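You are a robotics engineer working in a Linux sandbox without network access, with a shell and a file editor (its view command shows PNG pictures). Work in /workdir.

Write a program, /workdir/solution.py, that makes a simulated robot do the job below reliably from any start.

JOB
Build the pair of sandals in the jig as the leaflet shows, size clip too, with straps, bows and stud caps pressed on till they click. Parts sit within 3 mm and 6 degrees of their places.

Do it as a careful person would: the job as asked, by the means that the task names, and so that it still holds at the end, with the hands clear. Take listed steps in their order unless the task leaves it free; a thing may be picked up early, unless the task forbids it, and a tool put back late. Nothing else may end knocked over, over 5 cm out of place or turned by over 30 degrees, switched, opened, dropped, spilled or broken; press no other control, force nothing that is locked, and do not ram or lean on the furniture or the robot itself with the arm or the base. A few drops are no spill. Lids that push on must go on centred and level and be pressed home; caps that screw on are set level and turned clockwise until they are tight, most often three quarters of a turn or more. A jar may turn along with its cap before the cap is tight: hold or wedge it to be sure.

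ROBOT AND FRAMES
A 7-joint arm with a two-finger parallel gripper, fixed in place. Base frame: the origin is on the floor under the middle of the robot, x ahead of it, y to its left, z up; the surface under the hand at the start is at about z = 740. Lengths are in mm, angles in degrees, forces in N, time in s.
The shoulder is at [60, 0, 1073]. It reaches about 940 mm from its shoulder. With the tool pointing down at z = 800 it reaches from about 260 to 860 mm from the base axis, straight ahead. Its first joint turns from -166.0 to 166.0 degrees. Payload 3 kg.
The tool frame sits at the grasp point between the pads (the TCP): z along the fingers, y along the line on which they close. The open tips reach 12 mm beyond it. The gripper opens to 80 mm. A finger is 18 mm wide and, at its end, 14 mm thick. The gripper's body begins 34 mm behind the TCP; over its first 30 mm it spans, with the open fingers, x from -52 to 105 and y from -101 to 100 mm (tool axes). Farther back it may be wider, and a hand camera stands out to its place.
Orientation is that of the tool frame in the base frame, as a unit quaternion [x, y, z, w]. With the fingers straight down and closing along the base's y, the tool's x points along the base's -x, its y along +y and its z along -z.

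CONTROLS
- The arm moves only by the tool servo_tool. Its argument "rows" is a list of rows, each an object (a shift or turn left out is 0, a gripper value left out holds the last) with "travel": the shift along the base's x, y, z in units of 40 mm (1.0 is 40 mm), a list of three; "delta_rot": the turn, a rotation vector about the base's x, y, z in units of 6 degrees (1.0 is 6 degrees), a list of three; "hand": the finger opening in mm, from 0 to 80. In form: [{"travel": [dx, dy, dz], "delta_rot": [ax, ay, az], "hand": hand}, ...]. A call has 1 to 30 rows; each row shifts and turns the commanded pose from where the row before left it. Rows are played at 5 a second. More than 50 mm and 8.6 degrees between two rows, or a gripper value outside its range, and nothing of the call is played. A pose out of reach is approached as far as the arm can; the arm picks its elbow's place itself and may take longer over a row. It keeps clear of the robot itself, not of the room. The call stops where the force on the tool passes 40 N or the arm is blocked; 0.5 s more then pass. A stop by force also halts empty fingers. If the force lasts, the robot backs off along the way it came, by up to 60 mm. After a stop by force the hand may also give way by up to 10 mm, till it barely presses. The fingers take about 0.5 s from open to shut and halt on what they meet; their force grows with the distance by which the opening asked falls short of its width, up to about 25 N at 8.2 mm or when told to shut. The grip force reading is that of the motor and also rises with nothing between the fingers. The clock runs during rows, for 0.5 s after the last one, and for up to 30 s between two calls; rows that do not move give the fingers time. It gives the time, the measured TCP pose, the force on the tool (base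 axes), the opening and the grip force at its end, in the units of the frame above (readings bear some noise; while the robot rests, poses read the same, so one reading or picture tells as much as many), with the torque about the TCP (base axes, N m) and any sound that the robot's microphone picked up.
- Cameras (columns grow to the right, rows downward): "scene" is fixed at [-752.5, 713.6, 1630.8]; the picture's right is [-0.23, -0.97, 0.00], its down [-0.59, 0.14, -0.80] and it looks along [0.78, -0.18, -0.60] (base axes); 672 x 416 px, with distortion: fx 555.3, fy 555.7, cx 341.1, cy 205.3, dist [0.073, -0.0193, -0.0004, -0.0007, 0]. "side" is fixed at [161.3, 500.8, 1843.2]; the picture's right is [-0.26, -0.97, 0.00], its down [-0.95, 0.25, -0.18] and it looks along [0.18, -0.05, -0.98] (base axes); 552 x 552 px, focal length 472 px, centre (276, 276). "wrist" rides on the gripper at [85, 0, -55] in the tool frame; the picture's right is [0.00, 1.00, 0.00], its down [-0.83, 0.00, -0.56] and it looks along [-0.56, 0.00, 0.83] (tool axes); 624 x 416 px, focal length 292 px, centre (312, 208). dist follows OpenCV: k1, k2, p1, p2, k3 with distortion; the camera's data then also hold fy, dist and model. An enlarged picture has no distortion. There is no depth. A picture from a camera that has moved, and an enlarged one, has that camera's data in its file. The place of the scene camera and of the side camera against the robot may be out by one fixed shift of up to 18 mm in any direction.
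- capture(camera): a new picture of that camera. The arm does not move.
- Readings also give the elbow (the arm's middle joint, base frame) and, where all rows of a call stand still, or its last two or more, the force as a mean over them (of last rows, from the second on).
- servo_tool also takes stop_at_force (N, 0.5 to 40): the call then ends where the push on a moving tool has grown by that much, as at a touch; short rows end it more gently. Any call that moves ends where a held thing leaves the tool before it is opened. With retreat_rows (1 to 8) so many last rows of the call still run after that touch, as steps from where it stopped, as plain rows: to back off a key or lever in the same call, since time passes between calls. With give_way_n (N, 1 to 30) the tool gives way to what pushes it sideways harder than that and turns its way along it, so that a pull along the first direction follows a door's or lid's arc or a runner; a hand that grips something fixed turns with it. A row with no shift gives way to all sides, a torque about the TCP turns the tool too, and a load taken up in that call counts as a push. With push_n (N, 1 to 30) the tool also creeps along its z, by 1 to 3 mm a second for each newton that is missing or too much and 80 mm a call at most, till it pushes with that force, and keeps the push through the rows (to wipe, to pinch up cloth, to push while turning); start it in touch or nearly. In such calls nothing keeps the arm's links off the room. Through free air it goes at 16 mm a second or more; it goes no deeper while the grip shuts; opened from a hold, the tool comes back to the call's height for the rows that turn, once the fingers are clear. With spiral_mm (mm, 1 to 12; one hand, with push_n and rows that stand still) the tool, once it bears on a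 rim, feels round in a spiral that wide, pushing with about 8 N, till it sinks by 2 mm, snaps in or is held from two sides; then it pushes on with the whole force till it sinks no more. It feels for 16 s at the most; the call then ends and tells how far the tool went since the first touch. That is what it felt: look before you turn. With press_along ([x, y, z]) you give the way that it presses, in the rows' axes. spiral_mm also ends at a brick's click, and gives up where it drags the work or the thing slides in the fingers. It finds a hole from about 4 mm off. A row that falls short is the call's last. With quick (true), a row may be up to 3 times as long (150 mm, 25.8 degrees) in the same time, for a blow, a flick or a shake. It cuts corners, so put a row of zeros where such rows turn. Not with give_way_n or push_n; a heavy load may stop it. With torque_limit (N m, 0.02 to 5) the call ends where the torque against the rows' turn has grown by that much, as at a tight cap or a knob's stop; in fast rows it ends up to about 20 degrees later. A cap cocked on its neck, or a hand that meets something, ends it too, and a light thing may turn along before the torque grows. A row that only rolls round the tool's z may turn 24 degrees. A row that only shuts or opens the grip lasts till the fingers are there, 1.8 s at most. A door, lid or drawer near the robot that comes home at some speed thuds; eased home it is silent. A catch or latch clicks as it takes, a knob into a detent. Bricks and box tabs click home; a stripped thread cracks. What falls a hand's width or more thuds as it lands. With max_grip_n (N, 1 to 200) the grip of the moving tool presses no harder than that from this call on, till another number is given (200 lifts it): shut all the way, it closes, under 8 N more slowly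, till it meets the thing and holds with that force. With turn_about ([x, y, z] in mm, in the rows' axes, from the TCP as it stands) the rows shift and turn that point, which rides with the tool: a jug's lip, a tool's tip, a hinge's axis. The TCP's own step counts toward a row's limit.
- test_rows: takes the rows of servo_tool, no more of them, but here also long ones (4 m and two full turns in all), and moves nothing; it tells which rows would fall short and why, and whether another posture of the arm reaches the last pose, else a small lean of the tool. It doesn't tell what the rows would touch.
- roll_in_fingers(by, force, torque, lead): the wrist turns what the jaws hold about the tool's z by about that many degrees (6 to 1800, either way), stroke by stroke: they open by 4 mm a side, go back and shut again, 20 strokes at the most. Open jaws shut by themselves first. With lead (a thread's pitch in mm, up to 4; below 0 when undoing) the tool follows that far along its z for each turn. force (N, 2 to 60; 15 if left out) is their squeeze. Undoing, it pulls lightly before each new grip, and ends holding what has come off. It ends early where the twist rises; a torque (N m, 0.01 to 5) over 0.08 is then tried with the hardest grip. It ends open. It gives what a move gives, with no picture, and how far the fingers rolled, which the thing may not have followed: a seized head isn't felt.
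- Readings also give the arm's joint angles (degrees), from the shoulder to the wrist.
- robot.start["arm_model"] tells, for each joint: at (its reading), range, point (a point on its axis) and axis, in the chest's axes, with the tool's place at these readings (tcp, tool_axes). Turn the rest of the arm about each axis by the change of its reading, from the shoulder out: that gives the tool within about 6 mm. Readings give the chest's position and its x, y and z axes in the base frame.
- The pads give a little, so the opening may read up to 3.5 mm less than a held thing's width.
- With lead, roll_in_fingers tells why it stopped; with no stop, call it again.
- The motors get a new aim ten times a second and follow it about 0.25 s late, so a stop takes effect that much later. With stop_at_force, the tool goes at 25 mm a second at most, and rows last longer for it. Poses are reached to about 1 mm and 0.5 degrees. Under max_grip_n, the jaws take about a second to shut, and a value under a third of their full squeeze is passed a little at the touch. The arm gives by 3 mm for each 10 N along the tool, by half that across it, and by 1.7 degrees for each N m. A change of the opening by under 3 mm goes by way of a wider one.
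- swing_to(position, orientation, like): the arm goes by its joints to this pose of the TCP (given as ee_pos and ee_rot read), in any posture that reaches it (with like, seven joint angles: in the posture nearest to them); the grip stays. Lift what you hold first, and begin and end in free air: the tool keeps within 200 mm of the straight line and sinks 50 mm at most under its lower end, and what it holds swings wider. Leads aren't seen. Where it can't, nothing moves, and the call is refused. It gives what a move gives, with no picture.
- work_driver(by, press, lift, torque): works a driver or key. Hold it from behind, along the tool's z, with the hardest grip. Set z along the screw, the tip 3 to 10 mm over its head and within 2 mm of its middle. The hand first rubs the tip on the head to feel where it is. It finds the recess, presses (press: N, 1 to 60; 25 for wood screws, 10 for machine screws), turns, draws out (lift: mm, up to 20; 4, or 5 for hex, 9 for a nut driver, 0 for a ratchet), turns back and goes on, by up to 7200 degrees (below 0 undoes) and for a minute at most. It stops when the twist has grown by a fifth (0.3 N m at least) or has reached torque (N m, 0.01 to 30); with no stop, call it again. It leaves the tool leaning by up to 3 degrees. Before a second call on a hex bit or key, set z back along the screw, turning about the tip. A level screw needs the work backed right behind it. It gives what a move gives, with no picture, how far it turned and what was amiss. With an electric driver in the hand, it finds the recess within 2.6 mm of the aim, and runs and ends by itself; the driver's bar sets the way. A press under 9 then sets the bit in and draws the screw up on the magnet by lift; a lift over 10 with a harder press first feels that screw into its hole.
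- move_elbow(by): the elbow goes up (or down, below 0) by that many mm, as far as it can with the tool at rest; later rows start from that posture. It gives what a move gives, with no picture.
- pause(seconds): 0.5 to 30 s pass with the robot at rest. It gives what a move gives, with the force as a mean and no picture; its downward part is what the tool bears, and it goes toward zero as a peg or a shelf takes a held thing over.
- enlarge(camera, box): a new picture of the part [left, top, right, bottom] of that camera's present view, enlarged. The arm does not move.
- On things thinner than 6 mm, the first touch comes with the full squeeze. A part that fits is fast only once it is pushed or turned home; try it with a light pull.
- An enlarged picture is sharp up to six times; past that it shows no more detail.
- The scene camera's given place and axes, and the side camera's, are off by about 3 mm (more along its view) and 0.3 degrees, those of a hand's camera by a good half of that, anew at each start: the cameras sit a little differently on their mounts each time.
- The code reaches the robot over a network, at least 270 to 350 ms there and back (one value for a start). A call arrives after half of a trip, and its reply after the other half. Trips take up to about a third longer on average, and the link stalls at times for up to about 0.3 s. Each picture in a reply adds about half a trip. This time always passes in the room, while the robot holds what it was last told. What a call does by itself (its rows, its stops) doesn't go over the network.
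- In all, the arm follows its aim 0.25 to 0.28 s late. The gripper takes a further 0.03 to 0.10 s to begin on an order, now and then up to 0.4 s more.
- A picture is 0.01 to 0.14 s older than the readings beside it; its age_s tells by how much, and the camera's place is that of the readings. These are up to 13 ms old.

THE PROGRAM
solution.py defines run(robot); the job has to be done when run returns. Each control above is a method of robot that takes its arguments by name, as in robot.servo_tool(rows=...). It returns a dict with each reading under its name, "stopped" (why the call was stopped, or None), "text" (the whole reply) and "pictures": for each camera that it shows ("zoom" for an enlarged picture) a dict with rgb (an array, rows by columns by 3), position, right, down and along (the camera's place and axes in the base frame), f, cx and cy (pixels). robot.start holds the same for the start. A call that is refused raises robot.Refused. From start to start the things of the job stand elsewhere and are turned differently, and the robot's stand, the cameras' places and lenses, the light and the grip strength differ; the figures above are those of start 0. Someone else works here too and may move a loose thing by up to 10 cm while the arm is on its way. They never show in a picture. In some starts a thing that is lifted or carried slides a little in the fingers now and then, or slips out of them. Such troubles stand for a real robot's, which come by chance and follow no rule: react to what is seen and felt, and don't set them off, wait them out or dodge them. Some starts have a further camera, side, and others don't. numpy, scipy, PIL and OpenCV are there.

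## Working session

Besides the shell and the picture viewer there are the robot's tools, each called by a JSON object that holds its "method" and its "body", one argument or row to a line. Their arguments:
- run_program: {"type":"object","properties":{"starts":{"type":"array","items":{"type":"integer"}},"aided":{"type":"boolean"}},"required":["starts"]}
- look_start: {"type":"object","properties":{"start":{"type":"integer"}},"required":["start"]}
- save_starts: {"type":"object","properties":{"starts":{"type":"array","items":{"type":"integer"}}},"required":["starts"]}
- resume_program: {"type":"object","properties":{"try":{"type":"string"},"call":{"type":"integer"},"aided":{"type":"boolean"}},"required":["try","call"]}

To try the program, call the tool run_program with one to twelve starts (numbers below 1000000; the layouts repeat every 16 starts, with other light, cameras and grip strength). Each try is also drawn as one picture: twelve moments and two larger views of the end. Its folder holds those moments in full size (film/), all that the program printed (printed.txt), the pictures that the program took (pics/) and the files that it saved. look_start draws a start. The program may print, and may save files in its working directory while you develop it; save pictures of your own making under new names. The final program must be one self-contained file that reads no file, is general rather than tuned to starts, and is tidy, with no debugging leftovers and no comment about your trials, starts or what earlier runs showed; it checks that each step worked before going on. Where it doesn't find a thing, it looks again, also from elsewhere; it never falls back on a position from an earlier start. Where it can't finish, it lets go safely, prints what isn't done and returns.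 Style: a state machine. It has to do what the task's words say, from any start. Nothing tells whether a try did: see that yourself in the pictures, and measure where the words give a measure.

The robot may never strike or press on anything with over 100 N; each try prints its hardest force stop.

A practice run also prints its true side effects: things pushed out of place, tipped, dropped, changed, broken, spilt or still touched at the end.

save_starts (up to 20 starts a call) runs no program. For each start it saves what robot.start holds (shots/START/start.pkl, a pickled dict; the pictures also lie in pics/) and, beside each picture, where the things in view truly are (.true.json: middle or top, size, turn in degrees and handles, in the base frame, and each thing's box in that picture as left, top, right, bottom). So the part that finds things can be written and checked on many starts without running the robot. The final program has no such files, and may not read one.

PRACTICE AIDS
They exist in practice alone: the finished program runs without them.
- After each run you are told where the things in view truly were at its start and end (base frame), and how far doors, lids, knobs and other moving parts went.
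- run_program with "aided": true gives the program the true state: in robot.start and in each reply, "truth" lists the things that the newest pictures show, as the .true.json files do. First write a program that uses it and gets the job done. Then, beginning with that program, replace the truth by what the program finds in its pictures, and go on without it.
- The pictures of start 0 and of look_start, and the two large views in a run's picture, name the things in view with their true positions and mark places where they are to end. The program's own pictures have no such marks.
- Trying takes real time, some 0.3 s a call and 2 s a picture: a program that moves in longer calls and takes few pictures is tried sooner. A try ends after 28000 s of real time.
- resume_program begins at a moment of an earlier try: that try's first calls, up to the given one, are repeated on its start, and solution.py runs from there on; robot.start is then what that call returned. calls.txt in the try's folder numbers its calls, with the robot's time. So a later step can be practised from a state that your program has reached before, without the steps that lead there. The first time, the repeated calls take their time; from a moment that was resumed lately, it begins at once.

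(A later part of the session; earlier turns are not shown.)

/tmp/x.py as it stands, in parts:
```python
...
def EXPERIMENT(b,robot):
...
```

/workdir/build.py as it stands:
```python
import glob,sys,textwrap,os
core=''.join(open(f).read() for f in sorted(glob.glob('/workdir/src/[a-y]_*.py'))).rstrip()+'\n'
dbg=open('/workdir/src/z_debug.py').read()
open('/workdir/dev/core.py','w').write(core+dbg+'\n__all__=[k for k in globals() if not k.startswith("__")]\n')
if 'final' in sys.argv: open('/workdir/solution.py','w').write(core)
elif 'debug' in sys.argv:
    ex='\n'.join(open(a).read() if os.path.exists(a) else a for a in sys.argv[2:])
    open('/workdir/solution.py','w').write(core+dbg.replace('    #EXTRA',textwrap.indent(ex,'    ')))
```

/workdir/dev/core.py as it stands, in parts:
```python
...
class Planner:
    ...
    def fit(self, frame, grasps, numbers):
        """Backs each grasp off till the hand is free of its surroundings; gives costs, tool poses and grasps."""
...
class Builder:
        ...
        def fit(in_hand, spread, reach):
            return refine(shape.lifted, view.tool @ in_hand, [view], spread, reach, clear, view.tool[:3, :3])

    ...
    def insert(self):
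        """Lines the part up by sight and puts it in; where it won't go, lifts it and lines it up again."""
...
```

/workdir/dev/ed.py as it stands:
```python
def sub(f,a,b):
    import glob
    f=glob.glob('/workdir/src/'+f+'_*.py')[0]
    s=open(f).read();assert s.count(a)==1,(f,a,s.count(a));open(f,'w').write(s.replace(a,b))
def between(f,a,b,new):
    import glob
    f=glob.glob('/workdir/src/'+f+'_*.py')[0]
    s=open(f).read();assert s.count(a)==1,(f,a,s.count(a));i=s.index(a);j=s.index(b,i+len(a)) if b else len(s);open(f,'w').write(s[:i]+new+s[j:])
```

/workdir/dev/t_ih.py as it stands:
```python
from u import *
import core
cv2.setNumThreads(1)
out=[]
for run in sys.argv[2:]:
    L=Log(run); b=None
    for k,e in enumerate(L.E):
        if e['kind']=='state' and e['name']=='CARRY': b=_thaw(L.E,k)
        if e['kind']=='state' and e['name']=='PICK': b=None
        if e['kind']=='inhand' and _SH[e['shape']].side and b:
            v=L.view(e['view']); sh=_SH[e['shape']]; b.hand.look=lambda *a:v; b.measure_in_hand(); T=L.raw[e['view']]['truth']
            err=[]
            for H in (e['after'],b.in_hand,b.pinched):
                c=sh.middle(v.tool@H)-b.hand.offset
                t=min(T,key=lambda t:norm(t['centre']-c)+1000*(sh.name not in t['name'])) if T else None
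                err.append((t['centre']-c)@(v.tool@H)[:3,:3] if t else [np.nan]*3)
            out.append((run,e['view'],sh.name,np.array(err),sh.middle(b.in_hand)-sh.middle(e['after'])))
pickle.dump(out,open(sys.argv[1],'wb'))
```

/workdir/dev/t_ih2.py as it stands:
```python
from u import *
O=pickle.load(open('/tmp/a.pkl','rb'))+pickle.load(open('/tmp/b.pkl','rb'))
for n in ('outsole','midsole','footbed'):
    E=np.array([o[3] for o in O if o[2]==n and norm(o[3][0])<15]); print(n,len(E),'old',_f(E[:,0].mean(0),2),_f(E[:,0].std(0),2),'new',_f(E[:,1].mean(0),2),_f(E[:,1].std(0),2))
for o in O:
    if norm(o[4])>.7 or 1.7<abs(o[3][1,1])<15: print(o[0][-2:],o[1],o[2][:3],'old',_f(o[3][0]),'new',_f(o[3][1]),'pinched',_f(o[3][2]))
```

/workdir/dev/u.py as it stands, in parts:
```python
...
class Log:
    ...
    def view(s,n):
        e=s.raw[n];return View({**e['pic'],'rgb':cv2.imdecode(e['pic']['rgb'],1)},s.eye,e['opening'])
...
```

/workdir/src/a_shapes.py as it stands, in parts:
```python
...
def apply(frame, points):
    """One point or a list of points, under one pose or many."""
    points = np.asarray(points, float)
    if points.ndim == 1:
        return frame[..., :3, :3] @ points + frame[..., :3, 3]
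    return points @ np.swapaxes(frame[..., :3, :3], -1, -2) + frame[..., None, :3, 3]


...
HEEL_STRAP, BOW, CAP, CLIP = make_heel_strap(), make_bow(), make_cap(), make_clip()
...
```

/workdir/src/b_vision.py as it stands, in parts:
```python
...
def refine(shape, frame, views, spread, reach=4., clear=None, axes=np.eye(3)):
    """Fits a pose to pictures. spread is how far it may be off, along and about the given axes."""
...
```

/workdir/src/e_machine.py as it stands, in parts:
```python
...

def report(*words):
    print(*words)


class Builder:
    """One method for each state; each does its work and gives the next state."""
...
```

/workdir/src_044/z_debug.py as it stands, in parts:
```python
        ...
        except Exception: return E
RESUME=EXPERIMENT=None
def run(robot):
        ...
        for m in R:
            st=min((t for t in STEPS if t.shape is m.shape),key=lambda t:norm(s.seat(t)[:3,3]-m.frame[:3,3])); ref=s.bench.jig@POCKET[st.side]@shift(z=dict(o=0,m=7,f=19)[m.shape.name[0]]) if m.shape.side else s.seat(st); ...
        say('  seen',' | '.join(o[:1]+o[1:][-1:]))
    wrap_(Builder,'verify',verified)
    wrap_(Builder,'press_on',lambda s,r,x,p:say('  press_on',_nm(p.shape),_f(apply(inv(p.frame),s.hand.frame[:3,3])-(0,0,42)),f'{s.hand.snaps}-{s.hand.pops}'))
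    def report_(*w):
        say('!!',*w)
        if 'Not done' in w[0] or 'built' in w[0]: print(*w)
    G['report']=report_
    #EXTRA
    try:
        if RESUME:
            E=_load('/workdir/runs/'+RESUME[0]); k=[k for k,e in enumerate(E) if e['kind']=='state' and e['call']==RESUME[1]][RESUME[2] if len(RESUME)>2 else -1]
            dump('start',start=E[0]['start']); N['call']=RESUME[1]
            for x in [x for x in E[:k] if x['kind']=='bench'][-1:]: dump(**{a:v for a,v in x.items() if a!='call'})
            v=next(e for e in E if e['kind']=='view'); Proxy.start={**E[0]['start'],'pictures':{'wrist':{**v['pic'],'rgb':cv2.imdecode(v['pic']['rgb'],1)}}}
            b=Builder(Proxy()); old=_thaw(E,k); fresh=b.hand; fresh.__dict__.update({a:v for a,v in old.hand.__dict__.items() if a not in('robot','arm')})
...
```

```bash
cd /workdir && python3 - <<'E'
import sys; sys.path.insert(0,'/workdir/dev')
from ed import *
between('e',"        def fit(in_hand, spread, reach):","        point = apply(self.in_hand","""        def fit(in_hand, spread, reach, handicap):
            match = refine(shape.lifted, view.tool @ in_hand, [view], spread, reach, clear, view.tool[:3, :3])
            return match.score - handicap, match

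""")
between('e',"        best = fit(self.pinched,","        if best.score > .3:","""        slide = .2 if shape.small else 2
        fits = [fit(self.pinched, (.1, .4, .1, .3, .25, .7), 1.5, 0)]
        fits += [fit(start, (slide, .4, slide, .4, .25, .8), 4, .08) for start in shifted]
        fits += [fit(start, (slide, .4, slide, .4, 6, .8), 4, .27 if shape is CAP else .13) for start in swung]
        _, best = max(fits, key=lambda entry: entry[0])
""")
E
python3 build.py; cd dev; sed -i "s/ and _SH\[e\['shape'\]\].side and b:/ and b:/" t_ih.py; sed -i "s/for n in (.*):/for n in dict.fromkeys(o[2] for o in O):/; s/if norm(o\[4\])>.7 or 1.7<abs(o\[3\]\[1,1\])<15/if norm(o[4])>.7 and (o[2]!='outsole' or o[1]==34)/" t_ih2.py; (python3 t_ih.py /tmp/a.pkl 045_start{88,89,90,91,92} 037_start7{0,1,2} & python3 t_ih.py /tmp/b.pkl 045_start{93,94,95,96,97} 037_start7{3,4,5}; wait); python3 t_ih2.py
```

```text
outsole 77 old 0.01,0.48,0.01 0.47,0.76,0.32 new 0.02,0.14,-0.04 0.45,0.33,0.34
midsole 69 old 0.04,0.2,-0.15 0.4,0.35,0.37 new 0.04,0.24,-0.18 0.4,0.34,0.38
footbed 67 old 0.08,0.23,-0.19 0.41,0.36,0.38 new 0.08,0.24,-0.2 0.41,0.36,0.38
toe strap 66 old -0.13,-0.12,-0.04 0.35,0.35,0.49 new -0.14,-0.11,-0.06 0.34,0.35,0.49
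instep strap 75 old -0.14,-0.03,0.04 0.53,0.48,0.52 new -0.07,0,0 0.39,0.43,0.46
heel strap 67 old 0.07,0,-0.09 0.46,0.37,0.47 new 0.07,0,-0.09 0.46,0.37,0.47
bow 90 old 0.07,0,-0.01 0.52,0.39,0.46 new 0.07,0,-0.01 0.52,0.39,0.46
stud cap 51 old -0.11,0.17,-0.92 0.42,0.46,1.1 new -0.11,0.17,-0.92 0.42,0.46,1.1
size clip 35 old 0.1,-0.06,-0.03 0.44,0.33,0.45 new 0.12,-0.06,-0.04 0.43,0.33,0.45
92 34 out old -0.9,2.2,-0.5 new -0.8,0,-0.7 pinched -0.9,0.1,-2.4
94 88 toe old -0.4,-0.3,0.4 new -0.5,0.3,-0.3 pinched -0.3,0.2,-0.5
94 105 ins old -0.9,-1.4,1.6 new -0.9,0,0.6 pinched -0.6,0.2,0.7
74 134 ins old -1.5,-0.8,0.8 new -0.2,-0.8,0.4 pinched -0.3,-0.6,1.6
74 135 ins old -1.3,0.4,0.5 new -0.3,0.4,0.4 pinched 0,0.6,1.5
74 136 ins old -1.9,-0.1,0.9 new -1.1,0,0.5 pinched -0.2,0.1,1.7
74 137 ins old -1.9,-0.1,0.9 new -0.9,-0.1,0.2 pinched -0.2,0.1,1.6
74 138 ins old -1.2,-0.4,1 new -0.2,-0.3,0.5 pinched 0.5,-0.1,1.6
```

```bash
cd /workdir && python3 - <<'E'
import sys,re; sys.path.insert(0,'/workdir/dev')
from ed import *
sub('e',"def report(*words):\n    print(*words)\n\n\n","")
f='/workdir/src/e_machine.py'; s=open(f).read(); open(f,'w').write(s.replace('report(','print('))
f='/workdir/src/z_debug.py'; s=open(f).read(); s=re.sub(r'(?<![\w_])print\(','_print(',s).replace("G['report']","G['print']").replace("RESUME=EXPERIMENT=None","RESUME=EXPERIMENT=None; _print=print"); open(f,'w').write(s)
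E
python3 build.py final && python3 dev/lint.py | grep -v "__\|def unused" ; python3 -c "import solution"; grep -n -i "debug\|trial\|start [0-9]\|truth\|open(\|pickle\|TODO" solution.py; cp -r src src_046
```

```text
name unused basin 217
long [] 2296 lines
```

{"method": "run_program", "body": {
  "starts": [98,99,100,101,102,103,104,105,106,107,108,109],
  "aided": false
}}

```text
start 98: the program ran to its end; ended at 1335 s after 740 calls; force stops 0; side effects: none; picture: runs/046_start98/film.png
truly, at the start (base frame, mm): rubber outsole middle [650.0, 194.0, 772.0], turned -50.0 degrees; cork midsole middle [314.0, 547.0, 766.0], turned -44.0 degrees; pink footbed middle [767.0, 56.0, 762.0], turned -50.0 degrees; rubber outsole middle [379.0, 485.0, 772.0], turned -44.0 degrees; cork midsole middle [709.0, 125.0, 766.0], turned -50.0 degrees; pink footbed middle [248.0, 609.0, 762.0], turned -44.0 degrees; size clip middle [701.0, 541.0, 747.0], turned 15.0 degrees; heel strap middle [509.0, 671.0, 748.0], turned -74.0 degrees; instep strap middle [451.0, 630.0, 774.0], turned -44.0 degrees; toe strap middle [257.0, 428.0, 762.0], turned 58.0 degrees; pink bow middle [485.0, 232.0, 745.0], turned -130.0 degrees; gold stud cap middle [598.0, 242.0, 746.0], turned -146.0 degrees; heel strap middle [818.0, 398.0, 748.0], turned 146.0 degrees; instep strap middle [792.0, 257.0, 774.0], turned -45.0 degrees; toe strap middle [875.0, 328.0, 762.0], turned -66.0 degrees; pink bow middle [409.0, 385.0, 745.0], turned 75.0 degrees
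truly, at the end (base frame, mm): rubber outsole middle [547.0, 430.0, 764.0], turned -45.0 degrees; cork midsole middle [547.0, 430.0, 765.0], turned -45.0 degrees; pink footbed middle [547.0, 429.0, 773.0], turned -45.0 degrees; rubber outsole middle [613.0, 363.0, 764.0], turned -45.0 degrees; cork midsole middle [613.0, 363.0, 765.0], turned -45.0 degrees; pink footbed middle [613.0, 363.0, 773.0], turned -45.0 degrees; size clip middle [493.0, 376.0, 810.0], turned -45.0 degrees; heel strap middle [507.0, 391.0, 788.0], turned -45.0 degrees; instep strap middle [545.0, 428.0, 790.0], turned -46.0 degrees; toe strap middle [572.0, 454.0, 784.0], turned 135.0 degrees; pink bow middle [638.0, 388.0, 808.0], turned 134.0 degrees; gold stud cap middle [545.0, 428.0, 821.0], turned -65.0 degrees; heel strap middle [574.0, 324.0, 788.0], turned -46.0 degrees; instep strap middle [612.0, 362.0, 790.0], turned -45.0 degrees; toe strap middle [638.0, 388.0, 784.0], turned 135.0 degrees; pink bow middle [572.0, 454.0, 808.0], turned 134.0 degrees
Both sandals are built.

start 99: the program ran to its end; ended at 1279 s after 719 calls; force stops 0; side effects: none; picture: runs/046_start99/film.png
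truly, at the start (base frame, mm): rubber outsole middle [538.0, 320.0, 772.0], turned -44.0 degrees; cork midsole middle [182.0, 594.0, 766.0], turned -43.0 degrees; pink footbed middle [668.0, 195.0, 762.0], turned -44.0 degrees; rubber outsole middle [248.0, 534.0, 772.0], turned -43.0 degrees; cork midsole middle [603.0, 258.0, 766.0], turned -44.0 degrees; pink footbed middle [116.0, 655.0, 762.0], turned -43.0 degrees; size clip middle [476.0, 238.0, 747.0], turned 115.0 degrees; heel strap middle [383.0, 713.0, 748.0], turned 134.0 degrees; instep strap middle [298.0, 726.0, 774.0], turned -46.0 degrees; toe strap middle [499.0, 699.0, 762.0], turned 155.0 degrees; pink bow middle [411.0, 322.0, 745.0], turned -37.0 degrees; gold stud cap middle [309.0, 402.0, 746.0], turned -149.0 degrees; heel strap middle [679.0, 507.0, 748.0], turned -117.0 degrees; instep strap middle [721.0, 370.0, 774.0], turned -44.0 degrees; toe strap middle [744.0, 438.0, 762.0], turned -10.0 degrees; pink bow middle [349.0, 356.0, 745.0], turned 113.0 degrees
truly, at the end (base frame, mm): rubber outsole middle [439.0, 535.0, 764.0], turned -46.0 degrees; cork midsole middle [439.0, 535.0, 765.0], turned -46.0 degrees; pink footbed middle [439.0, 535.0, 773.0], turned -46.0 degrees; rubber outsole middle [508.0, 468.0, 764.0], turned -46.0 degrees; cork midsole middle [509.0, 468.0, 765.0], turned -46.0 degrees; pink footbed middle [508.0, 468.0, 773.0], turned -46.0 degrees; size clip middle [384.0, 482.0, 810.0], turned 135.0 degrees; heel strap middle [399.0, 497.0, 788.0], turned -46.0 degrees; instep strap middle [437.0, 534.0, 790.0], turned -46.0 degrees; toe strap middle [464.0, 560.0, 784.0], turned 134.0 degrees; pink bow middle [534.0, 492.0, 808.0], turned -46.0 degrees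; gold stud cap middle [507.0, 466.0, 821.0], turned -156.0 degrees; heel strap middle [469.0, 429.0, 788.0], turned -46.0 degrees; instep strap middle [507.0, 466.0, 790.0], turned -45.0 degrees; toe strap middle [534.0, 492.0, 784.0], turned -46.0 degrees; pink bow middle [464.0, 560.0, 808.0], turned 133.0 degrees
Both sandals are built.

start 100: the program ran to its end; ended at 1316 s after 707 calls; force stops 0; side effects: none; picture: runs/046_start100/film.png
truly, at the start (base frame, mm): rubber outsole middle [528.0, 330.0, 772.0], turned -44.0 degrees; cork midsole middle [218.0, 628.0, 766.0], turned -47.0 degrees; pink footbed middle [657.0, 205.0, 762.0], turned -44.0 degrees; rubber outsole middle [279.0, 563.0, 772.0], turned -47.0 degrees; cork midsole middle [592.0, 268.0, 766.0], turned -44.0 degrees; pink footbed middle [156.0, 694.0, 762.0], turned -47.0 degrees; size clip middle [417.0, 249.0, 747.0], turned -127.0 degrees; heel strap middle [375.0, 814.0, 748.0], turned 44.0 degrees; instep strap middle [340.0, 714.0, 774.0], turned -48.0 degrees; toe strap middle [337.0, 415.0, 762.0], turned -56.0 degrees; pink bow middle [571.0, 609.0, 745.0], turned -67.0 degrees; gold stud cap middle [159.0, 515.0, 746.0], turned 118.0 degrees; heel strap middle [701.0, 461.0, 748.0], turned -44.0 degrees; instep strap middle [710.0, 361.0, 774.0], turned -44.0 degrees; toe strap middle [504.0, 179.0, 762.0], turned -133.0 degrees; pink bow middle [416.0, 358.0, 745.0], turned -85.0 degrees
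truly, at the end (base frame, mm): rubber outsole middle [439.0, 536.0, 764.0], turned -45.0 degrees; cork midsole middle [438.0, 536.0, 765.0], turned -45.0 degrees; pink footbed middle [438.0, 536.0, 773.0], turned -45.0 degrees; rubber outsole middle [507.0, 468.0, 764.0], turned -45.0 degrees; cork midsole middle [507.0, 469.0, 765.0], turned -45.0 degrees; pink footbed middle [507.0, 469.0, 773.0], turned -45.0 degrees; size clip middle [384.0, 482.0, 810.0], turned -44.0 degrees; heel strap middle [468.0, 429.0, 788.0], turned -45.0 degrees; instep strap middle [437.0, 534.0, 790.0], turned -45.0 degrees; toe strap middle [463.0, 561.0, 784.0], turned -45.0 degrees; pink bow middle [463.0, 561.0, 808.0], turned 135.0 degrees; gold stud cap middle [437.0, 534.0, 821.0], turned 74.0 degrees; heel strap middle [399.0, 497.0, 788.0], turned -45.0 degrees; instep strap middle [506.0, 467.0, 790.0], turned -45.0 degrees; toe strap middle [532.0, 493.0, 784.0], turned -45.0 degrees; pink bow middle [532.0, 493.0, 808.0], turned -45.0 degrees
Both sandals are built.

start 101: the program ran to its end; ended at 1242 s after 679 calls; force stops 0; side effects: none; picture: runs/046_start101/film.png
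truly, at the start (base frame, mm): rubber outsole middle [581.0, 204.0, 772.0], turned -45.0 degrees; cork midsole middle [285.0, 519.0, 766.0], turned -43.0 degrees; pink footbed middle [708.0, 76.0, 762.0], turned -45.0 degrees; rubber outsole middle [351.0, 458.0, 772.0], turned -43.0 degrees; cork midsole middle [644.0, 140.0, 766.0], turned -45.0 degrees; pink footbed middle [219.0, 580.0, 762.0], turned -43.0 degrees; size clip middle [584.0, 484.0, 747.0], turned -130.0 degrees; heel strap middle [358.0, 799.0, 748.0], turned -116.0 degrees; instep strap middle [377.0, 627.0, 774.0], turned -45.0 degrees; toe strap middle [591.0, 554.0, 762.0], turned 163.0 degrees; pink bow middle [471.0, 620.0, 745.0], turned -79.0 degrees; gold stud cap middle [564.0, 54.0, 746.0], turned 2.0 degrees; heel strap middle [679.0, 437.0, 748.0], turned -46.0 degrees; instep strap middle [721.0, 272.0, 774.0], turned -45.0 degrees; toe strap middle [879.0, 329.0, 762.0], turned -72.0 degrees; pink bow middle [360.0, 229.0, 745.0], turned -96.0 degrees
truly, at the end (base frame, mm): rubber outsole middle [476.0, 430.0, 764.0], turned -46.0 degrees; cork midsole middle [476.0, 429.0, 765.0], turned -46.0 degrees; pink footbed middle [476.0, 429.0, 773.0], turned -46.0 degrees; rubber outsole middle [543.0, 363.0, 764.0], turned -46.0 degrees; cork midsole middle [543.0, 363.0, 765.0], turned -46.0 degrees; pink footbed middle [543.0, 363.0, 773.0], turned -46.0 degrees; size clip middle [421.0, 376.0, 810.0], turned -46.0 degrees; heel strap middle [504.0, 324.0, 788.0], turned -46.0 degrees; instep strap middle [474.0, 428.0, 790.0], turned -47.0 degrees; toe strap middle [501.0, 454.0, 784.0], turned 134.0 degrees; pink bow middle [501.0, 454.0, 808.0], turned -46.0 degrees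; gold stud cap middle [542.0, 361.0, 821.0], turned 35.0 degrees; heel strap middle [436.0, 391.0, 788.0], turned -46.0 degrees; instep strap middle [542.0, 361.0, 790.0], turned -46.0 degrees; toe strap middle [569.0, 387.0, 784.0], turned 134.0 degrees; pink bow middle [569.0, 387.0, 808.0], turned -46.0 degrees
Both sandals are built.

start 102: the program ran to its end; ended at 1433 s after 775 calls; force stops 0; side effects: none; picture: runs/046_start102/film.png
truly, at the start (base frame, mm): rubber outsole middle [603.0, 256.0, 772.0], turned -44.0 degrees; cork midsole middle [312.0, 543.0, 766.0], turned -46.0 degrees; pink footbed middle [732.0, 131.0, 762.0], turned -44.0 degrees; rubber outsole middle [374.0, 478.0, 772.0], turned -46.0 degrees; cork midsole middle [667.0, 194.0, 766.0], turned -44.0 degrees; pink footbed middle [249.0, 608.0, 762.0], turned -46.0 degrees; size clip middle [592.0, 99.0, 747.0], turned 107.0 degrees; heel strap middle [572.0, 608.0, 748.0], turned 40.0 degrees; instep strap middle [419.0, 651.0, 774.0], turned -41.0 degrees; toe strap middle [623.0, 560.0, 762.0], turned 127.0 degrees; pink bow middle [482.0, 299.0, 745.0], turned -56.0 degrees; gold stud cap middle [210.0, 498.0, 746.0], turned 88.0 degrees; heel strap middle [648.0, 465.0, 755.0], turned -65.0 degrees; instep strap middle [767.0, 314.0, 774.0], turned -46.0 degrees; toe strap middle [897.0, 300.0, 762.0], turned -10.0 degrees; pink bow middle [845.0, 365.0, 745.0], turned 94.0 degrees
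truly, at the end (base frame, mm): rubber outsole middle [511.0, 466.0, 764.0], turned -45.0 degrees; cork midsole middle [511.0, 466.0, 765.0], turned -45.0 degrees; pink footbed middle [511.0, 466.0, 773.0], turned -45.0 degrees; rubber outsole middle [578.0, 399.0, 764.0], turned -45.0 degrees; cork midsole middle [578.0, 399.0, 765.0], turned -45.0 degrees; pink footbed middle [578.0, 399.0, 773.0], turned -45.0 degrees; size clip middle [457.0, 412.0, 810.0], turned 135.0 degrees; heel strap middle [472.0, 427.0, 788.0], turned -45.0 degrees; instep strap middle [509.0, 464.0, 790.0], turned -46.0 degrees; toe strap middle [536.0, 491.0, 784.0], turned 134.0 degrees; pink bow middle [536.0, 491.0, 808.0], turned -46.0 degrees; gold stud cap middle [509.0, 464.0, 821.0], turned 67.0 degrees; heel strap middle [539.0, 360.0, 788.0], turned -44.0 degrees; instep strap middle [577.0, 398.0, 790.0], turned -46.0 degrees; toe strap middle [603.0, 424.0, 784.0], turned 135.0 degrees; pink bow middle [603.0, 424.0, 808.0], turned -45.0 degrees
Both sandals are built.

start 103: the program ran to its end; ended at 1294 s after 708 calls; force stops 0; side effects: none; picture: runs/046_start103/film.png
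truly, at the start (base frame, mm): rubber outsole middle [505.0, 224.0, 772.0], turned -46.0 degrees; cork midsole middle [182.0, 532.0, 766.0], turned -49.0 degrees; pink footbed middle [629.0, 94.0, 762.0], turned -46.0 degrees; rubber outsole middle [241.0, 465.0, 772.0], turned -49.0 degrees; cork midsole middle [567.0, 159.0, 766.0], turned -46.0 degrees; pink footbed middle [123.0, 600.0, 762.0], turned -49.0 degrees; size clip middle [535.0, 511.0, 747.0], turned 95.0 degrees; heel strap middle [303.0, 750.0, 748.0], turned 49.0 degrees; instep strap middle [318.0, 614.0, 774.0], turned -42.0 degrees; toe strap middle [396.0, 739.0, 762.0], turned 63.0 degrees; pink bow middle [330.0, 287.0, 745.0], turned -64.0 degrees; gold stud cap middle [69.0, 471.0, 746.0], turned 121.0 degrees; heel strap middle [836.0, 247.0, 748.0], turned 114.0 degrees; instep strap middle [671.0, 279.0, 774.0], turned -49.0 degrees; toe strap middle [793.0, 315.0, 762.0], turned 122.0 degrees; pink bow middle [248.0, 329.0, 745.0], turned -159.0 degrees
truly, at the end (base frame, mm): rubber outsole middle [404.0, 430.0, 764.0], turned -45.0 degrees; cork midsole middle [404.0, 431.0, 765.0], turned -45.0 degrees; pink footbed middle [404.0, 431.0, 773.0], turned -45.0 degrees; rubber outsole middle [472.0, 363.0, 764.0], turned -45.0 degrees; cork midsole middle [472.0, 363.0, 765.0], turned -45.0 degrees; pink footbed middle [472.0, 363.0, 773.0], turned -45.0 degrees; size clip middle [349.0, 378.0, 810.0], turned -45.0 degrees; heel strap middle [364.0, 392.0, 788.0], turned -45.0 degrees; instep strap middle [402.0, 429.0, 790.0], turned -45.0 degrees; toe strap middle [428.0, 455.0, 784.0], turned 135.0 degrees; pink bow middle [428.0, 455.0, 808.0], turned -46.0 degrees; gold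 stud cap middle [471.0, 362.0, 821.0], turned 79.0 degrees; heel strap middle [433.0, 324.0, 788.0], turned -45.0 degrees; instep strap middle [471.0, 362.0, 790.0], turned -45.0 degrees; toe strap middle [497.0, 388.0, 784.0], turned 135.0 degrees; pink bow middle [497.0, 388.0, 808.0], turned -44.0 degrees
Both sandals are built.

start 104: the program ran to its end; ended at 1301 s after 733 calls; force stops 0; side effects: none; picture: runs/046_start104/film.png
truly, at the start (base frame, mm): rubber outsole middle [598.0, 181.0, 772.0], turned -53.0 degrees; cork midsole middle [297.0, 488.0, 766.0], turned -45.0 degrees; pink footbed middle [706.0, 38.0, 762.0], turned -53.0 degrees; rubber outsole middle [361.0, 424.0, 772.0], turned -45.0 degrees; cork midsole middle [652.0, 110.0, 766.0], turned -53.0 degrees; pink footbed middle [233.0, 552.0, 762.0], turned -45.0 degrees; size clip middle [186.0, 449.0, 747.0], turned 161.0 degrees; heel strap middle [513.0, 681.0, 748.0], turned -39.0 degrees; instep strap middle [409.0, 610.0, 774.0], turned -46.0 degrees; toe strap middle [678.0, 454.0, 762.0], turned 62.0 degrees; pink bow middle [237.0, 392.0, 745.0], turned -103.0 degrees; gold stud cap middle [422.0, 215.0, 746.0], turned -25.0 degrees; heel strap middle [579.0, 555.0, 748.0], turned -145.0 degrees; instep strap middle [766.0, 227.0, 774.0], turned -47.0 degrees; toe strap middle [781.0, 346.0, 762.0], turned -85.0 degrees; pink bow middle [327.0, 302.0, 745.0], turned -89.0 degrees
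truly, at the end (base frame, mm): rubber outsole middle [511.0, 393.0, 764.0], turned -45.0 degrees; cork midsole middle [511.0, 393.0, 765.0], turned -45.0 degrees; pink footbed middle [511.0, 393.0, 773.0], turned -45.0 degrees; rubber outsole middle [579.0, 326.0, 764.0], turned -45.0 degrees; cork midsole middle [579.0, 325.0, 765.0], turned -45.0 degrees; pink footbed middle [579.0, 325.0, 773.0], turned -45.0 degrees; size clip middle [456.0, 339.0, 810.0], turned 134.0 degrees; heel strap middle [539.0, 286.0, 788.0], turned -45.0 degrees; instep strap middle [509.0, 391.0, 790.0], turned -45.0 degrees; toe strap middle [535.0, 417.0, 784.0], turned 135.0 degrees; pink bow middle [604.0, 350.0, 808.0], turned 135.0 degrees; gold stud cap middle [509.0, 391.0, 821.0], turned -2.0 degrees; heel strap middle [471.0, 354.0, 788.0], turned -45.0 degrees; instep strap middle [577.0, 324.0, 790.0], turned -45.0 degrees; toe strap middle [604.0, 350.0, 784.0], turned -45.0 degrees; pink bow middle [535.0, 417.0, 808.0], turned -45.0 degrees
The bow has moved.
The bow is not where it was seen.
Both sandals are built.

start 105: the program ran to its end; ended at 1432 s after 776 calls; force stops 0; side effects: none; picture: runs/046_start105/film.png
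truly, at the start (base frame, mm): rubber outsole middle [418.0, 297.0, 772.0], turned -44.0 degrees; cork midsole middle [123.0, 594.0, 766.0], turned -38.0 degrees; pink footbed middle [549.0, 173.0, 762.0], turned -44.0 degrees; rubber outsole middle [194.0, 539.0, 772.0], turned -38.0 degrees; cork midsole middle [483.0, 235.0, 766.0], turned -44.0 degrees; pink footbed middle [52.0, 650.0, 762.0], turned -38.0 degrees; size clip middle [529.0, 509.0, 747.0], turned -172.0 degrees; heel strap middle [117.0, 812.0, 748.0], turned -14.0 degrees; instep strap middle [235.0, 698.0, 774.0], turned -45.0 degrees; toe strap middle [303.0, 770.0, 762.0], turned 169.0 degrees; pink bow middle [240.0, 370.0, 745.0], turned 17.0 degrees; gold stud cap middle [524.0, 562.0, 746.0], turned 51.0 degrees; heel strap middle [690.0, 443.0, 748.0], turned -132.0 degrees; instep strap middle [604.0, 321.0, 774.0], turned -43.0 degrees; toe strap middle [397.0, 150.0, 762.0], turned -91.0 degrees; pink bow middle [300.0, 234.0, 745.0], turned -152.0 degrees
truly, at the end (base frame, mm): rubber outsole middle [333.0, 501.0, 764.0], turned -45.0 degrees; cork midsole middle [333.0, 502.0, 765.0], turned -45.0 degrees; pink footbed middle [333.0, 501.0, 773.0], turned -45.0 degrees; rubber outsole middle [402.0, 433.0, 764.0], turned -45.0 degrees; cork midsole middle [402.0, 433.0, 765.0], turned -45.0 degrees; pink footbed middle [402.0, 433.0, 773.0], turned -45.0 degrees; size clip middle [279.0, 448.0, 810.0], turned -44.0 degrees; heel strap middle [363.0, 394.0, 788.0], turned -45.0 degrees; instep strap middle [332.0, 500.0, 790.0], turned -45.0 degrees; toe strap middle [358.0, 527.0, 784.0], turned -45.0 degrees; pink bow middle [358.0, 527.0, 808.0], turned 135.0 degrees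; gold stud cap middle [401.0, 432.0, 821.0], turned 46.0 degrees; heel strap middle [294.0, 463.0, 788.0], turned -45.0 degrees; instep strap middle [401.0, 432.0, 790.0], turned -45.0 degrees; toe strap middle [427.0, 458.0, 784.0], turned -45.0 degrees; pink bow middle [427.0, 458.0, 808.0], turned 135.0 degrees
The bow has moved.
The bow is not where it was seen.
Both sandals are built.

start 106: the program ran to its end; ended at 1301 s after 703 calls; force stops 0; side effects: none; picture: runs/046_start106/film.png
truly, at the start (base frame, mm): rubber outsole middle [416.0, 359.0, 772.0], turned -40.0 degrees; cork midsole middle [102.0, 667.0, 766.0], turned -57.0 degrees; pink footbed middle [553.0, 243.0, 762.0], turned -40.0 degrees; rubber outsole middle [151.0, 591.0, 772.0], turned -57.0 degrees; cork midsole middle [484.0, 301.0, 766.0], turned -40.0 degrees; pink footbed middle [53.0, 742.0, 762.0], turned -57.0 degrees; size clip middle [266.0, 448.0, 747.0], turned -125.0 degrees; heel strap middle [269.0, 794.0, 756.0], turned -30.0 degrees; instep strap middle [235.0, 769.0, 774.0], turned -45.0 degrees; toe strap middle [353.0, 744.0, 762.0], turned 165.0 degrees; pink bow middle [294.0, 409.0, 745.0], turned 51.0 degrees; gold stud cap middle [214.0, 447.0, 746.0], turned 12.0 degrees; heel strap middle [677.0, 497.0, 748.0], turned 16.0 degrees; instep strap middle [619.0, 402.0, 774.0], turned -45.0 degrees; toe strap middle [737.0, 475.0, 762.0], turned -146.0 degrees; pink bow middle [530.0, 579.0, 745.0], turned 44.0 degrees
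truly, at the end (base frame, mm): rubber outsole middle [334.0, 571.0, 764.0], turned -45.0 degrees; cork midsole middle [334.0, 571.0, 765.0], turned -45.0 degrees; pink footbed middle [334.0, 571.0, 773.0], turned -45.0 degrees; rubber outsole middle [401.0, 503.0, 764.0], turned -46.0 degrees; cork midsole middle [401.0, 503.0, 765.0], turned -46.0 degrees; pink footbed middle [401.0, 503.0, 773.0], turned -46.0 degrees; size clip middle [281.0, 517.0, 810.0], turned -45.0 degrees; heel strap middle [295.0, 533.0, 788.0], turned -46.0 degrees; instep strap middle [333.0, 570.0, 790.0], turned -46.0 degrees; toe strap middle [359.0, 596.0, 784.0], turned 135.0 degrees; pink bow middle [426.0, 527.0, 808.0], turned 134.0 degrees; gold stud cap middle [400.0, 501.0, 821.0], turned 14.0 degrees; heel strap middle [362.0, 464.0, 788.0], turned -46.0 degrees; instep strap middle [400.0, 501.0, 790.0], turned -46.0 degrees; toe strap middle [426.0, 527.0, 784.0], turned -45.0 degrees; pink bow middle [359.0, 596.0, 808.0], turned 135.0 degrees
Both sandals are built.

start 107: the program ran to its end; ended at 1326 s after 725 calls; force stops 0; side effects: none; picture: runs/046_start107/film.png
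truly, at the start (base frame, mm): rubber outsole middle [496.0, 303.0, 772.0], turned -50.0 degrees; cork midsole middle [160.0, 573.0, 766.0], turned -40.0 degrees; pink footbed middle [611.0, 164.0, 762.0], turned -50.0 degrees; rubber outsole middle [228.0, 515.0, 772.0], turned -40.0 degrees; cork midsole middle [553.0, 234.0, 766.0], turned -50.0 degrees; pink footbed middle [91.0, 632.0, 762.0], turned -40.0 degrees; size clip middle [248.0, 434.0, 747.0], turned 34.0 degrees; heel strap middle [418.0, 704.0, 748.0], turned -52.0 degrees; instep strap middle [306.0, 680.0, 774.0], turned -40.0 degrees; toe strap middle [510.0, 595.0, 762.0], turned -113.0 degrees; pink bow middle [381.0, 305.0, 745.0], turned 79.0 degrees; gold stud cap middle [576.0, 522.0, 746.0], turned 119.0 degrees; heel strap middle [754.0, 342.0, 748.0], turned 66.0 degrees; instep strap middle [657.0, 346.0, 774.0], turned -45.0 degrees; toe strap middle [636.0, 472.0, 762.0], turned 90.0 degrees; pink bow middle [328.0, 385.0, 745.0], turned 110.0 degrees
truly, at the end (base frame, mm): rubber outsole middle [405.0, 501.0, 764.0], turned -46.0 degrees; cork midsole middle [405.0, 502.0, 765.0], turned -46.0 degrees; pink footbed middle [405.0, 501.0, 773.0], turned -46.0 degrees; rubber outsole middle [472.0, 434.0, 764.0], turned -45.0 degrees; cork midsole middle [472.0, 434.0, 765.0], turned -45.0 degrees; pink footbed middle [472.0, 434.0, 773.0], turned -45.0 degrees; size clip middle [350.0, 449.0, 810.0], turned 134.0 degrees; heel strap middle [365.0, 463.0, 788.0], turned -45.0 degrees; instep strap middle [403.0, 500.0, 790.0], turned -46.0 degrees; toe strap middle [430.0, 526.0, 784.0], turned -46.0 degrees; pink bow middle [497.0, 459.0, 808.0], turned 132.0 degrees; gold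 stud cap middle [403.0, 500.0, 821.0], turned 170.0 degrees; heel strap middle [433.0, 395.0, 788.0], turned -45.0 degrees; instep strap middle [471.0, 433.0, 790.0], turned -45.0 degrees; toe strap middle [497.0, 459.0, 784.0], turned -45.0 degrees; pink bow middle [430.0, 526.0, 808.0], turned 135.0 degrees
carry: the part slipped from the fingers
Both sandals are built.

start 108: the program ran to its end; ended at 1648 s after 914 calls; force stops 1, the hardest at 40 N; side effects: none; picture: runs/046_start108/film.png
truly, at the start (base frame, mm): rubber outsole middle [551.0, 220.0, 772.0], turned -41.0 degrees; cork midsole middle [261.0, 533.0, 766.0], turned -43.0 degrees; pink footbed middle [687.0, 102.0, 762.0], turned -41.0 degrees; rubber outsole middle [326.0, 472.0, 772.0], turned -43.0 degrees; cork midsole middle [619.0, 161.0, 766.0], turned -41.0 degrees; pink footbed middle [195.0, 595.0, 762.0], turned -43.0 degrees; size clip middle [435.0, 234.0, 747.0], turned 144.0 degrees; heel strap middle [520.0, 597.0, 748.0], turned -15.0 degrees; instep strap middle [338.0, 656.0, 774.0], turned -46.0 degrees; toe strap middle [402.0, 699.0, 762.0], turned 83.0 degrees; pink bow middle [178.0, 437.0, 745.0], turned -112.0 degrees; gold stud cap middle [245.0, 366.0, 746.0], turned -176.0 degrees; heel strap middle [657.0, 442.0, 748.0], turned 179.0 degrees; instep strap middle [740.0, 264.0, 774.0], turned -46.0 degrees; toe strap middle [760.0, 379.0, 762.0], turned 118.0 degrees; pink bow middle [575.0, 546.0, 745.0], turned 85.0 degrees
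truly, at the end (base frame, mm): rubber outsole middle [475.0, 429.0, 764.0], turned -45.0 degrees; cork midsole middle [475.0, 429.0, 765.0], turned -45.0 degrees; pink footbed middle [475.0, 429.0, 773.0], turned -45.0 degrees; rubber outsole middle [542.0, 362.0, 764.0], turned -45.0 degrees; cork midsole middle [543.0, 362.0, 765.0], turned -45.0 degrees; pink footbed middle [543.0, 362.0, 773.0], turned -45.0 degrees; size clip middle [420.0, 376.0, 810.0], turned 135.0 degrees; heel strap middle [435.0, 391.0, 788.0], turned -45.0 degrees; instep strap middle [473.0, 428.0, 790.0], turned -45.0 degrees; toe strap middle [499.0, 454.0, 784.0], turned 135.0 degrees; pink bow middle [568.0, 387.0, 808.0], turned 136.0 degrees; gold stud cap middle [473.0, 428.0, 821.0], turned 156.0 degrees; heel strap middle [504.0, 323.0, 788.0], turned -45.0 degrees; instep strap middle [542.0, 361.0, 790.0], turned -45.0 degrees; toe strap middle [568.0, 387.0, 784.0], turned 135.0 degrees; pink bow middle [499.0, 454.0, 808.0], turned 135.0 degrees
lay_down: the part slipped from the fingers
The size clip is not where it was seen.
Both sandals are built.

start 109: the program ran to its end; ended at 1249 s after 708 calls; force stops 0; side effects: none; picture: runs/046_start109/film.png
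truly, at the start (base frame, mm): rubber outsole middle [512.0, 214.0, 772.0], turned -49.0 degrees; cork midsole middle [202.0, 517.0, 766.0], turned -43.0 degrees; pink footbed middle [630.0, 78.0, 762.0], turned -49.0 degrees; rubber outsole middle [267.0, 455.0, 772.0], turned -43.0 degrees; cork midsole middle [571.0, 146.0, 766.0], turned -49.0 degrees; pink footbed middle [136.0, 578.0, 762.0], turned -43.0 degrees; size clip middle [560.0, 519.0, 747.0], turned 4.0 degrees; heel strap middle [303.0, 737.0, 748.0], turned -44.0 degrees; instep strap middle [311.0, 626.0, 774.0], turned -40.0 degrees; toe strap middle [404.0, 714.0, 762.0], turned 11.0 degrees; pink bow middle [368.0, 214.0, 745.0], turned 41.0 degrees; gold stud cap middle [515.0, 507.0, 746.0], turned -29.0 degrees; heel strap middle [313.0, 372.0, 755.0], turned 169.0 degrees; instep strap middle [684.0, 302.0, 774.0], turned -35.0 degrees; toe strap middle [406.0, 157.0, 762.0], turned 143.0 degrees; pink bow middle [140.0, 384.0, 745.0], turned -125.0 degrees
truly, at the end (base frame, mm): rubber outsole middle [406.0, 430.0, 764.0], turned -45.0 degrees; cork midsole middle [405.0, 429.0, 765.0], turned -45.0 degrees; pink footbed middle [405.0, 430.0, 773.0], turned -45.0 degrees; rubber outsole middle [472.0, 363.0, 764.0], turned -45.0 degrees; cork midsole middle [473.0, 363.0, 765.0], turned -45.0 degrees; pink footbed middle [472.0, 363.0, 773.0], turned -45.0 degrees; size clip middle [351.0, 376.0, 810.0], turned -46.0 degrees; heel strap middle [434.0, 324.0, 788.0], turned -45.0 degrees; instep strap middle [404.0, 428.0, 790.0], turned -45.0 degrees; toe strap middle [430.0, 454.0, 784.0], turned 135.0 degrees; pink bow middle [430.0, 454.0, 808.0], turned 135.0 degrees; gold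 stud cap middle [404.0, 428.0, 821.0], turned -177.0 degrees; heel strap middle [366.0, 391.0, 788.0], turned -45.0 degrees; instep strap middle [471.0, 362.0, 790.0], turned -45.0 degrees; toe strap middle [498.0, 388.0, 784.0], turned 134.0 degrees; pink bow middle [498.0, 388.0, 808.0], turned 135.0 degrees
Both sandals are built.
```

```bash
cd /workdir; ls runs/046_start108/pics | tail -3; head -c 500 runs/046_start108/calls.txt; echo; grep -n -i "force on the tool\|limit" runs/046_start108/calls.txt | cut -c1-260 | head -3; python3 - <<'E'
import cv2,glob,numpy as np
ims=[]
for k in range(98,110):
    f=sorted(p for p in glob.glob(f'/workdir/runs/046_start{k}/pics/*') if not p.endswith('json'))[-1]
    im=cv2.resize(cv2.imread(f),(390,260),interpolation=cv2.INTER_AREA); cv2.putText(im,str(k),(4,20),0,.7,(0,255,255),2); ims.append(im)
cv2.imwrite('/workdir/pics/a.png',np.vstack([np.hstack(ims[i:i+4]) for i in (0,4,8)]))
E
```

```text
973_zoom.png
975_zoom.json
975_zoom.png
1 1.5 s servo_tool
2 3.4 s servo_tool
3 3.8 s enlarge
4 7.5 s servo_tool
5 7.9 s enlarge
6 12.2 s servo_tool
7 17.3 s servo_tool
8 17.6 s enlarge
9 21.7 s servo_tool
10 22.1 s enlarge
11 26.1 s servo_tool
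12 26.5 s enlarge
13 29.2 s servo_tool
14 29.5 s enlarge
15 32.0 s servo_tool
16 36.9 s servo_tool
17 37.2 s enlarge
18 42.5 s servo_tool
19 42.9 s enlarge
20 46.1 s servo_tool
21 51.0 s servo_tool
22 51.3 s enlarge
23 56.2 s servo_tool
24 56.5 s enlarge
25 63.9 s servo_tool
26 64.2 s enlarge
2
```

View /workdir/pics/a.png

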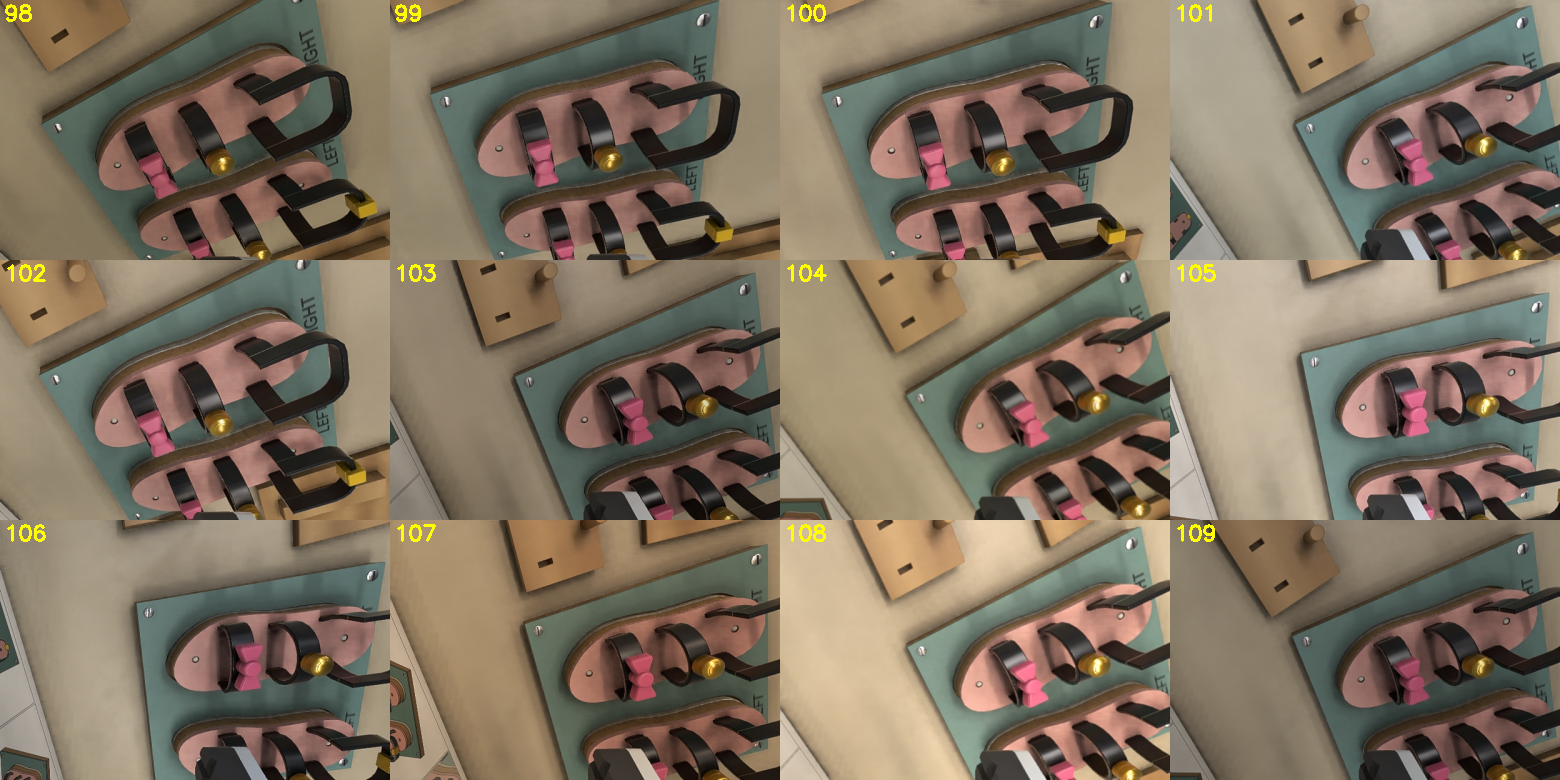

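```bash
cd /workdir && python3 - <<'E'
import cv2,glob,numpy as np
ims=[]
for k in (99,101,103,105,106):
    f=sorted(p for p in glob.glob(f'/workdir/runs/046_start{k}/pics/*') if not p.endswith('json'))[-3]
    im=cv2.resize(cv2.imread(f),(330,220),interpolation=cv2.INTER_AREA); cv2.putText(im,str(k),(4,20),0,.7,(0,255,255),2); ims.append(im)
cv2.imwrite('/workdir/pics/a.png',np.hstack(ims))
E
cmp solution.py runs/046_start109/solution.py && echo same; grep -v "servo_tool$\|enlarge$\|test_rows$\|move_elbow$" runs/046_start108/calls.txt | cut -c1-140 | sed 's/^[0-9]* [0-9.]* s //' | sort | uniq -c | head -5
```

```text
same
```

View /workdir/pics/a.png

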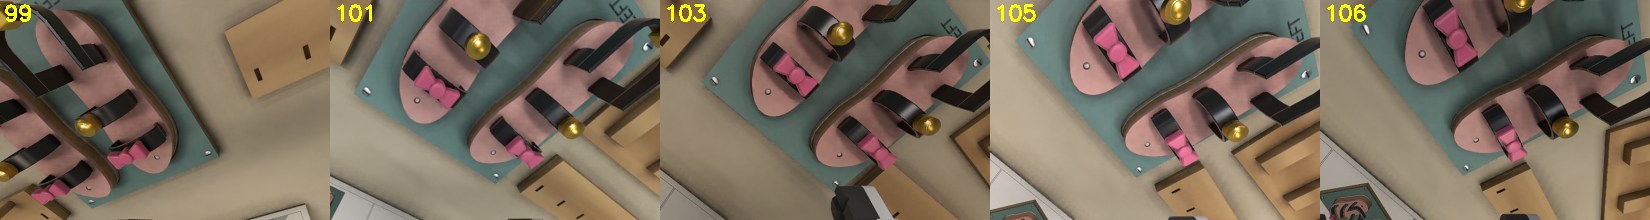

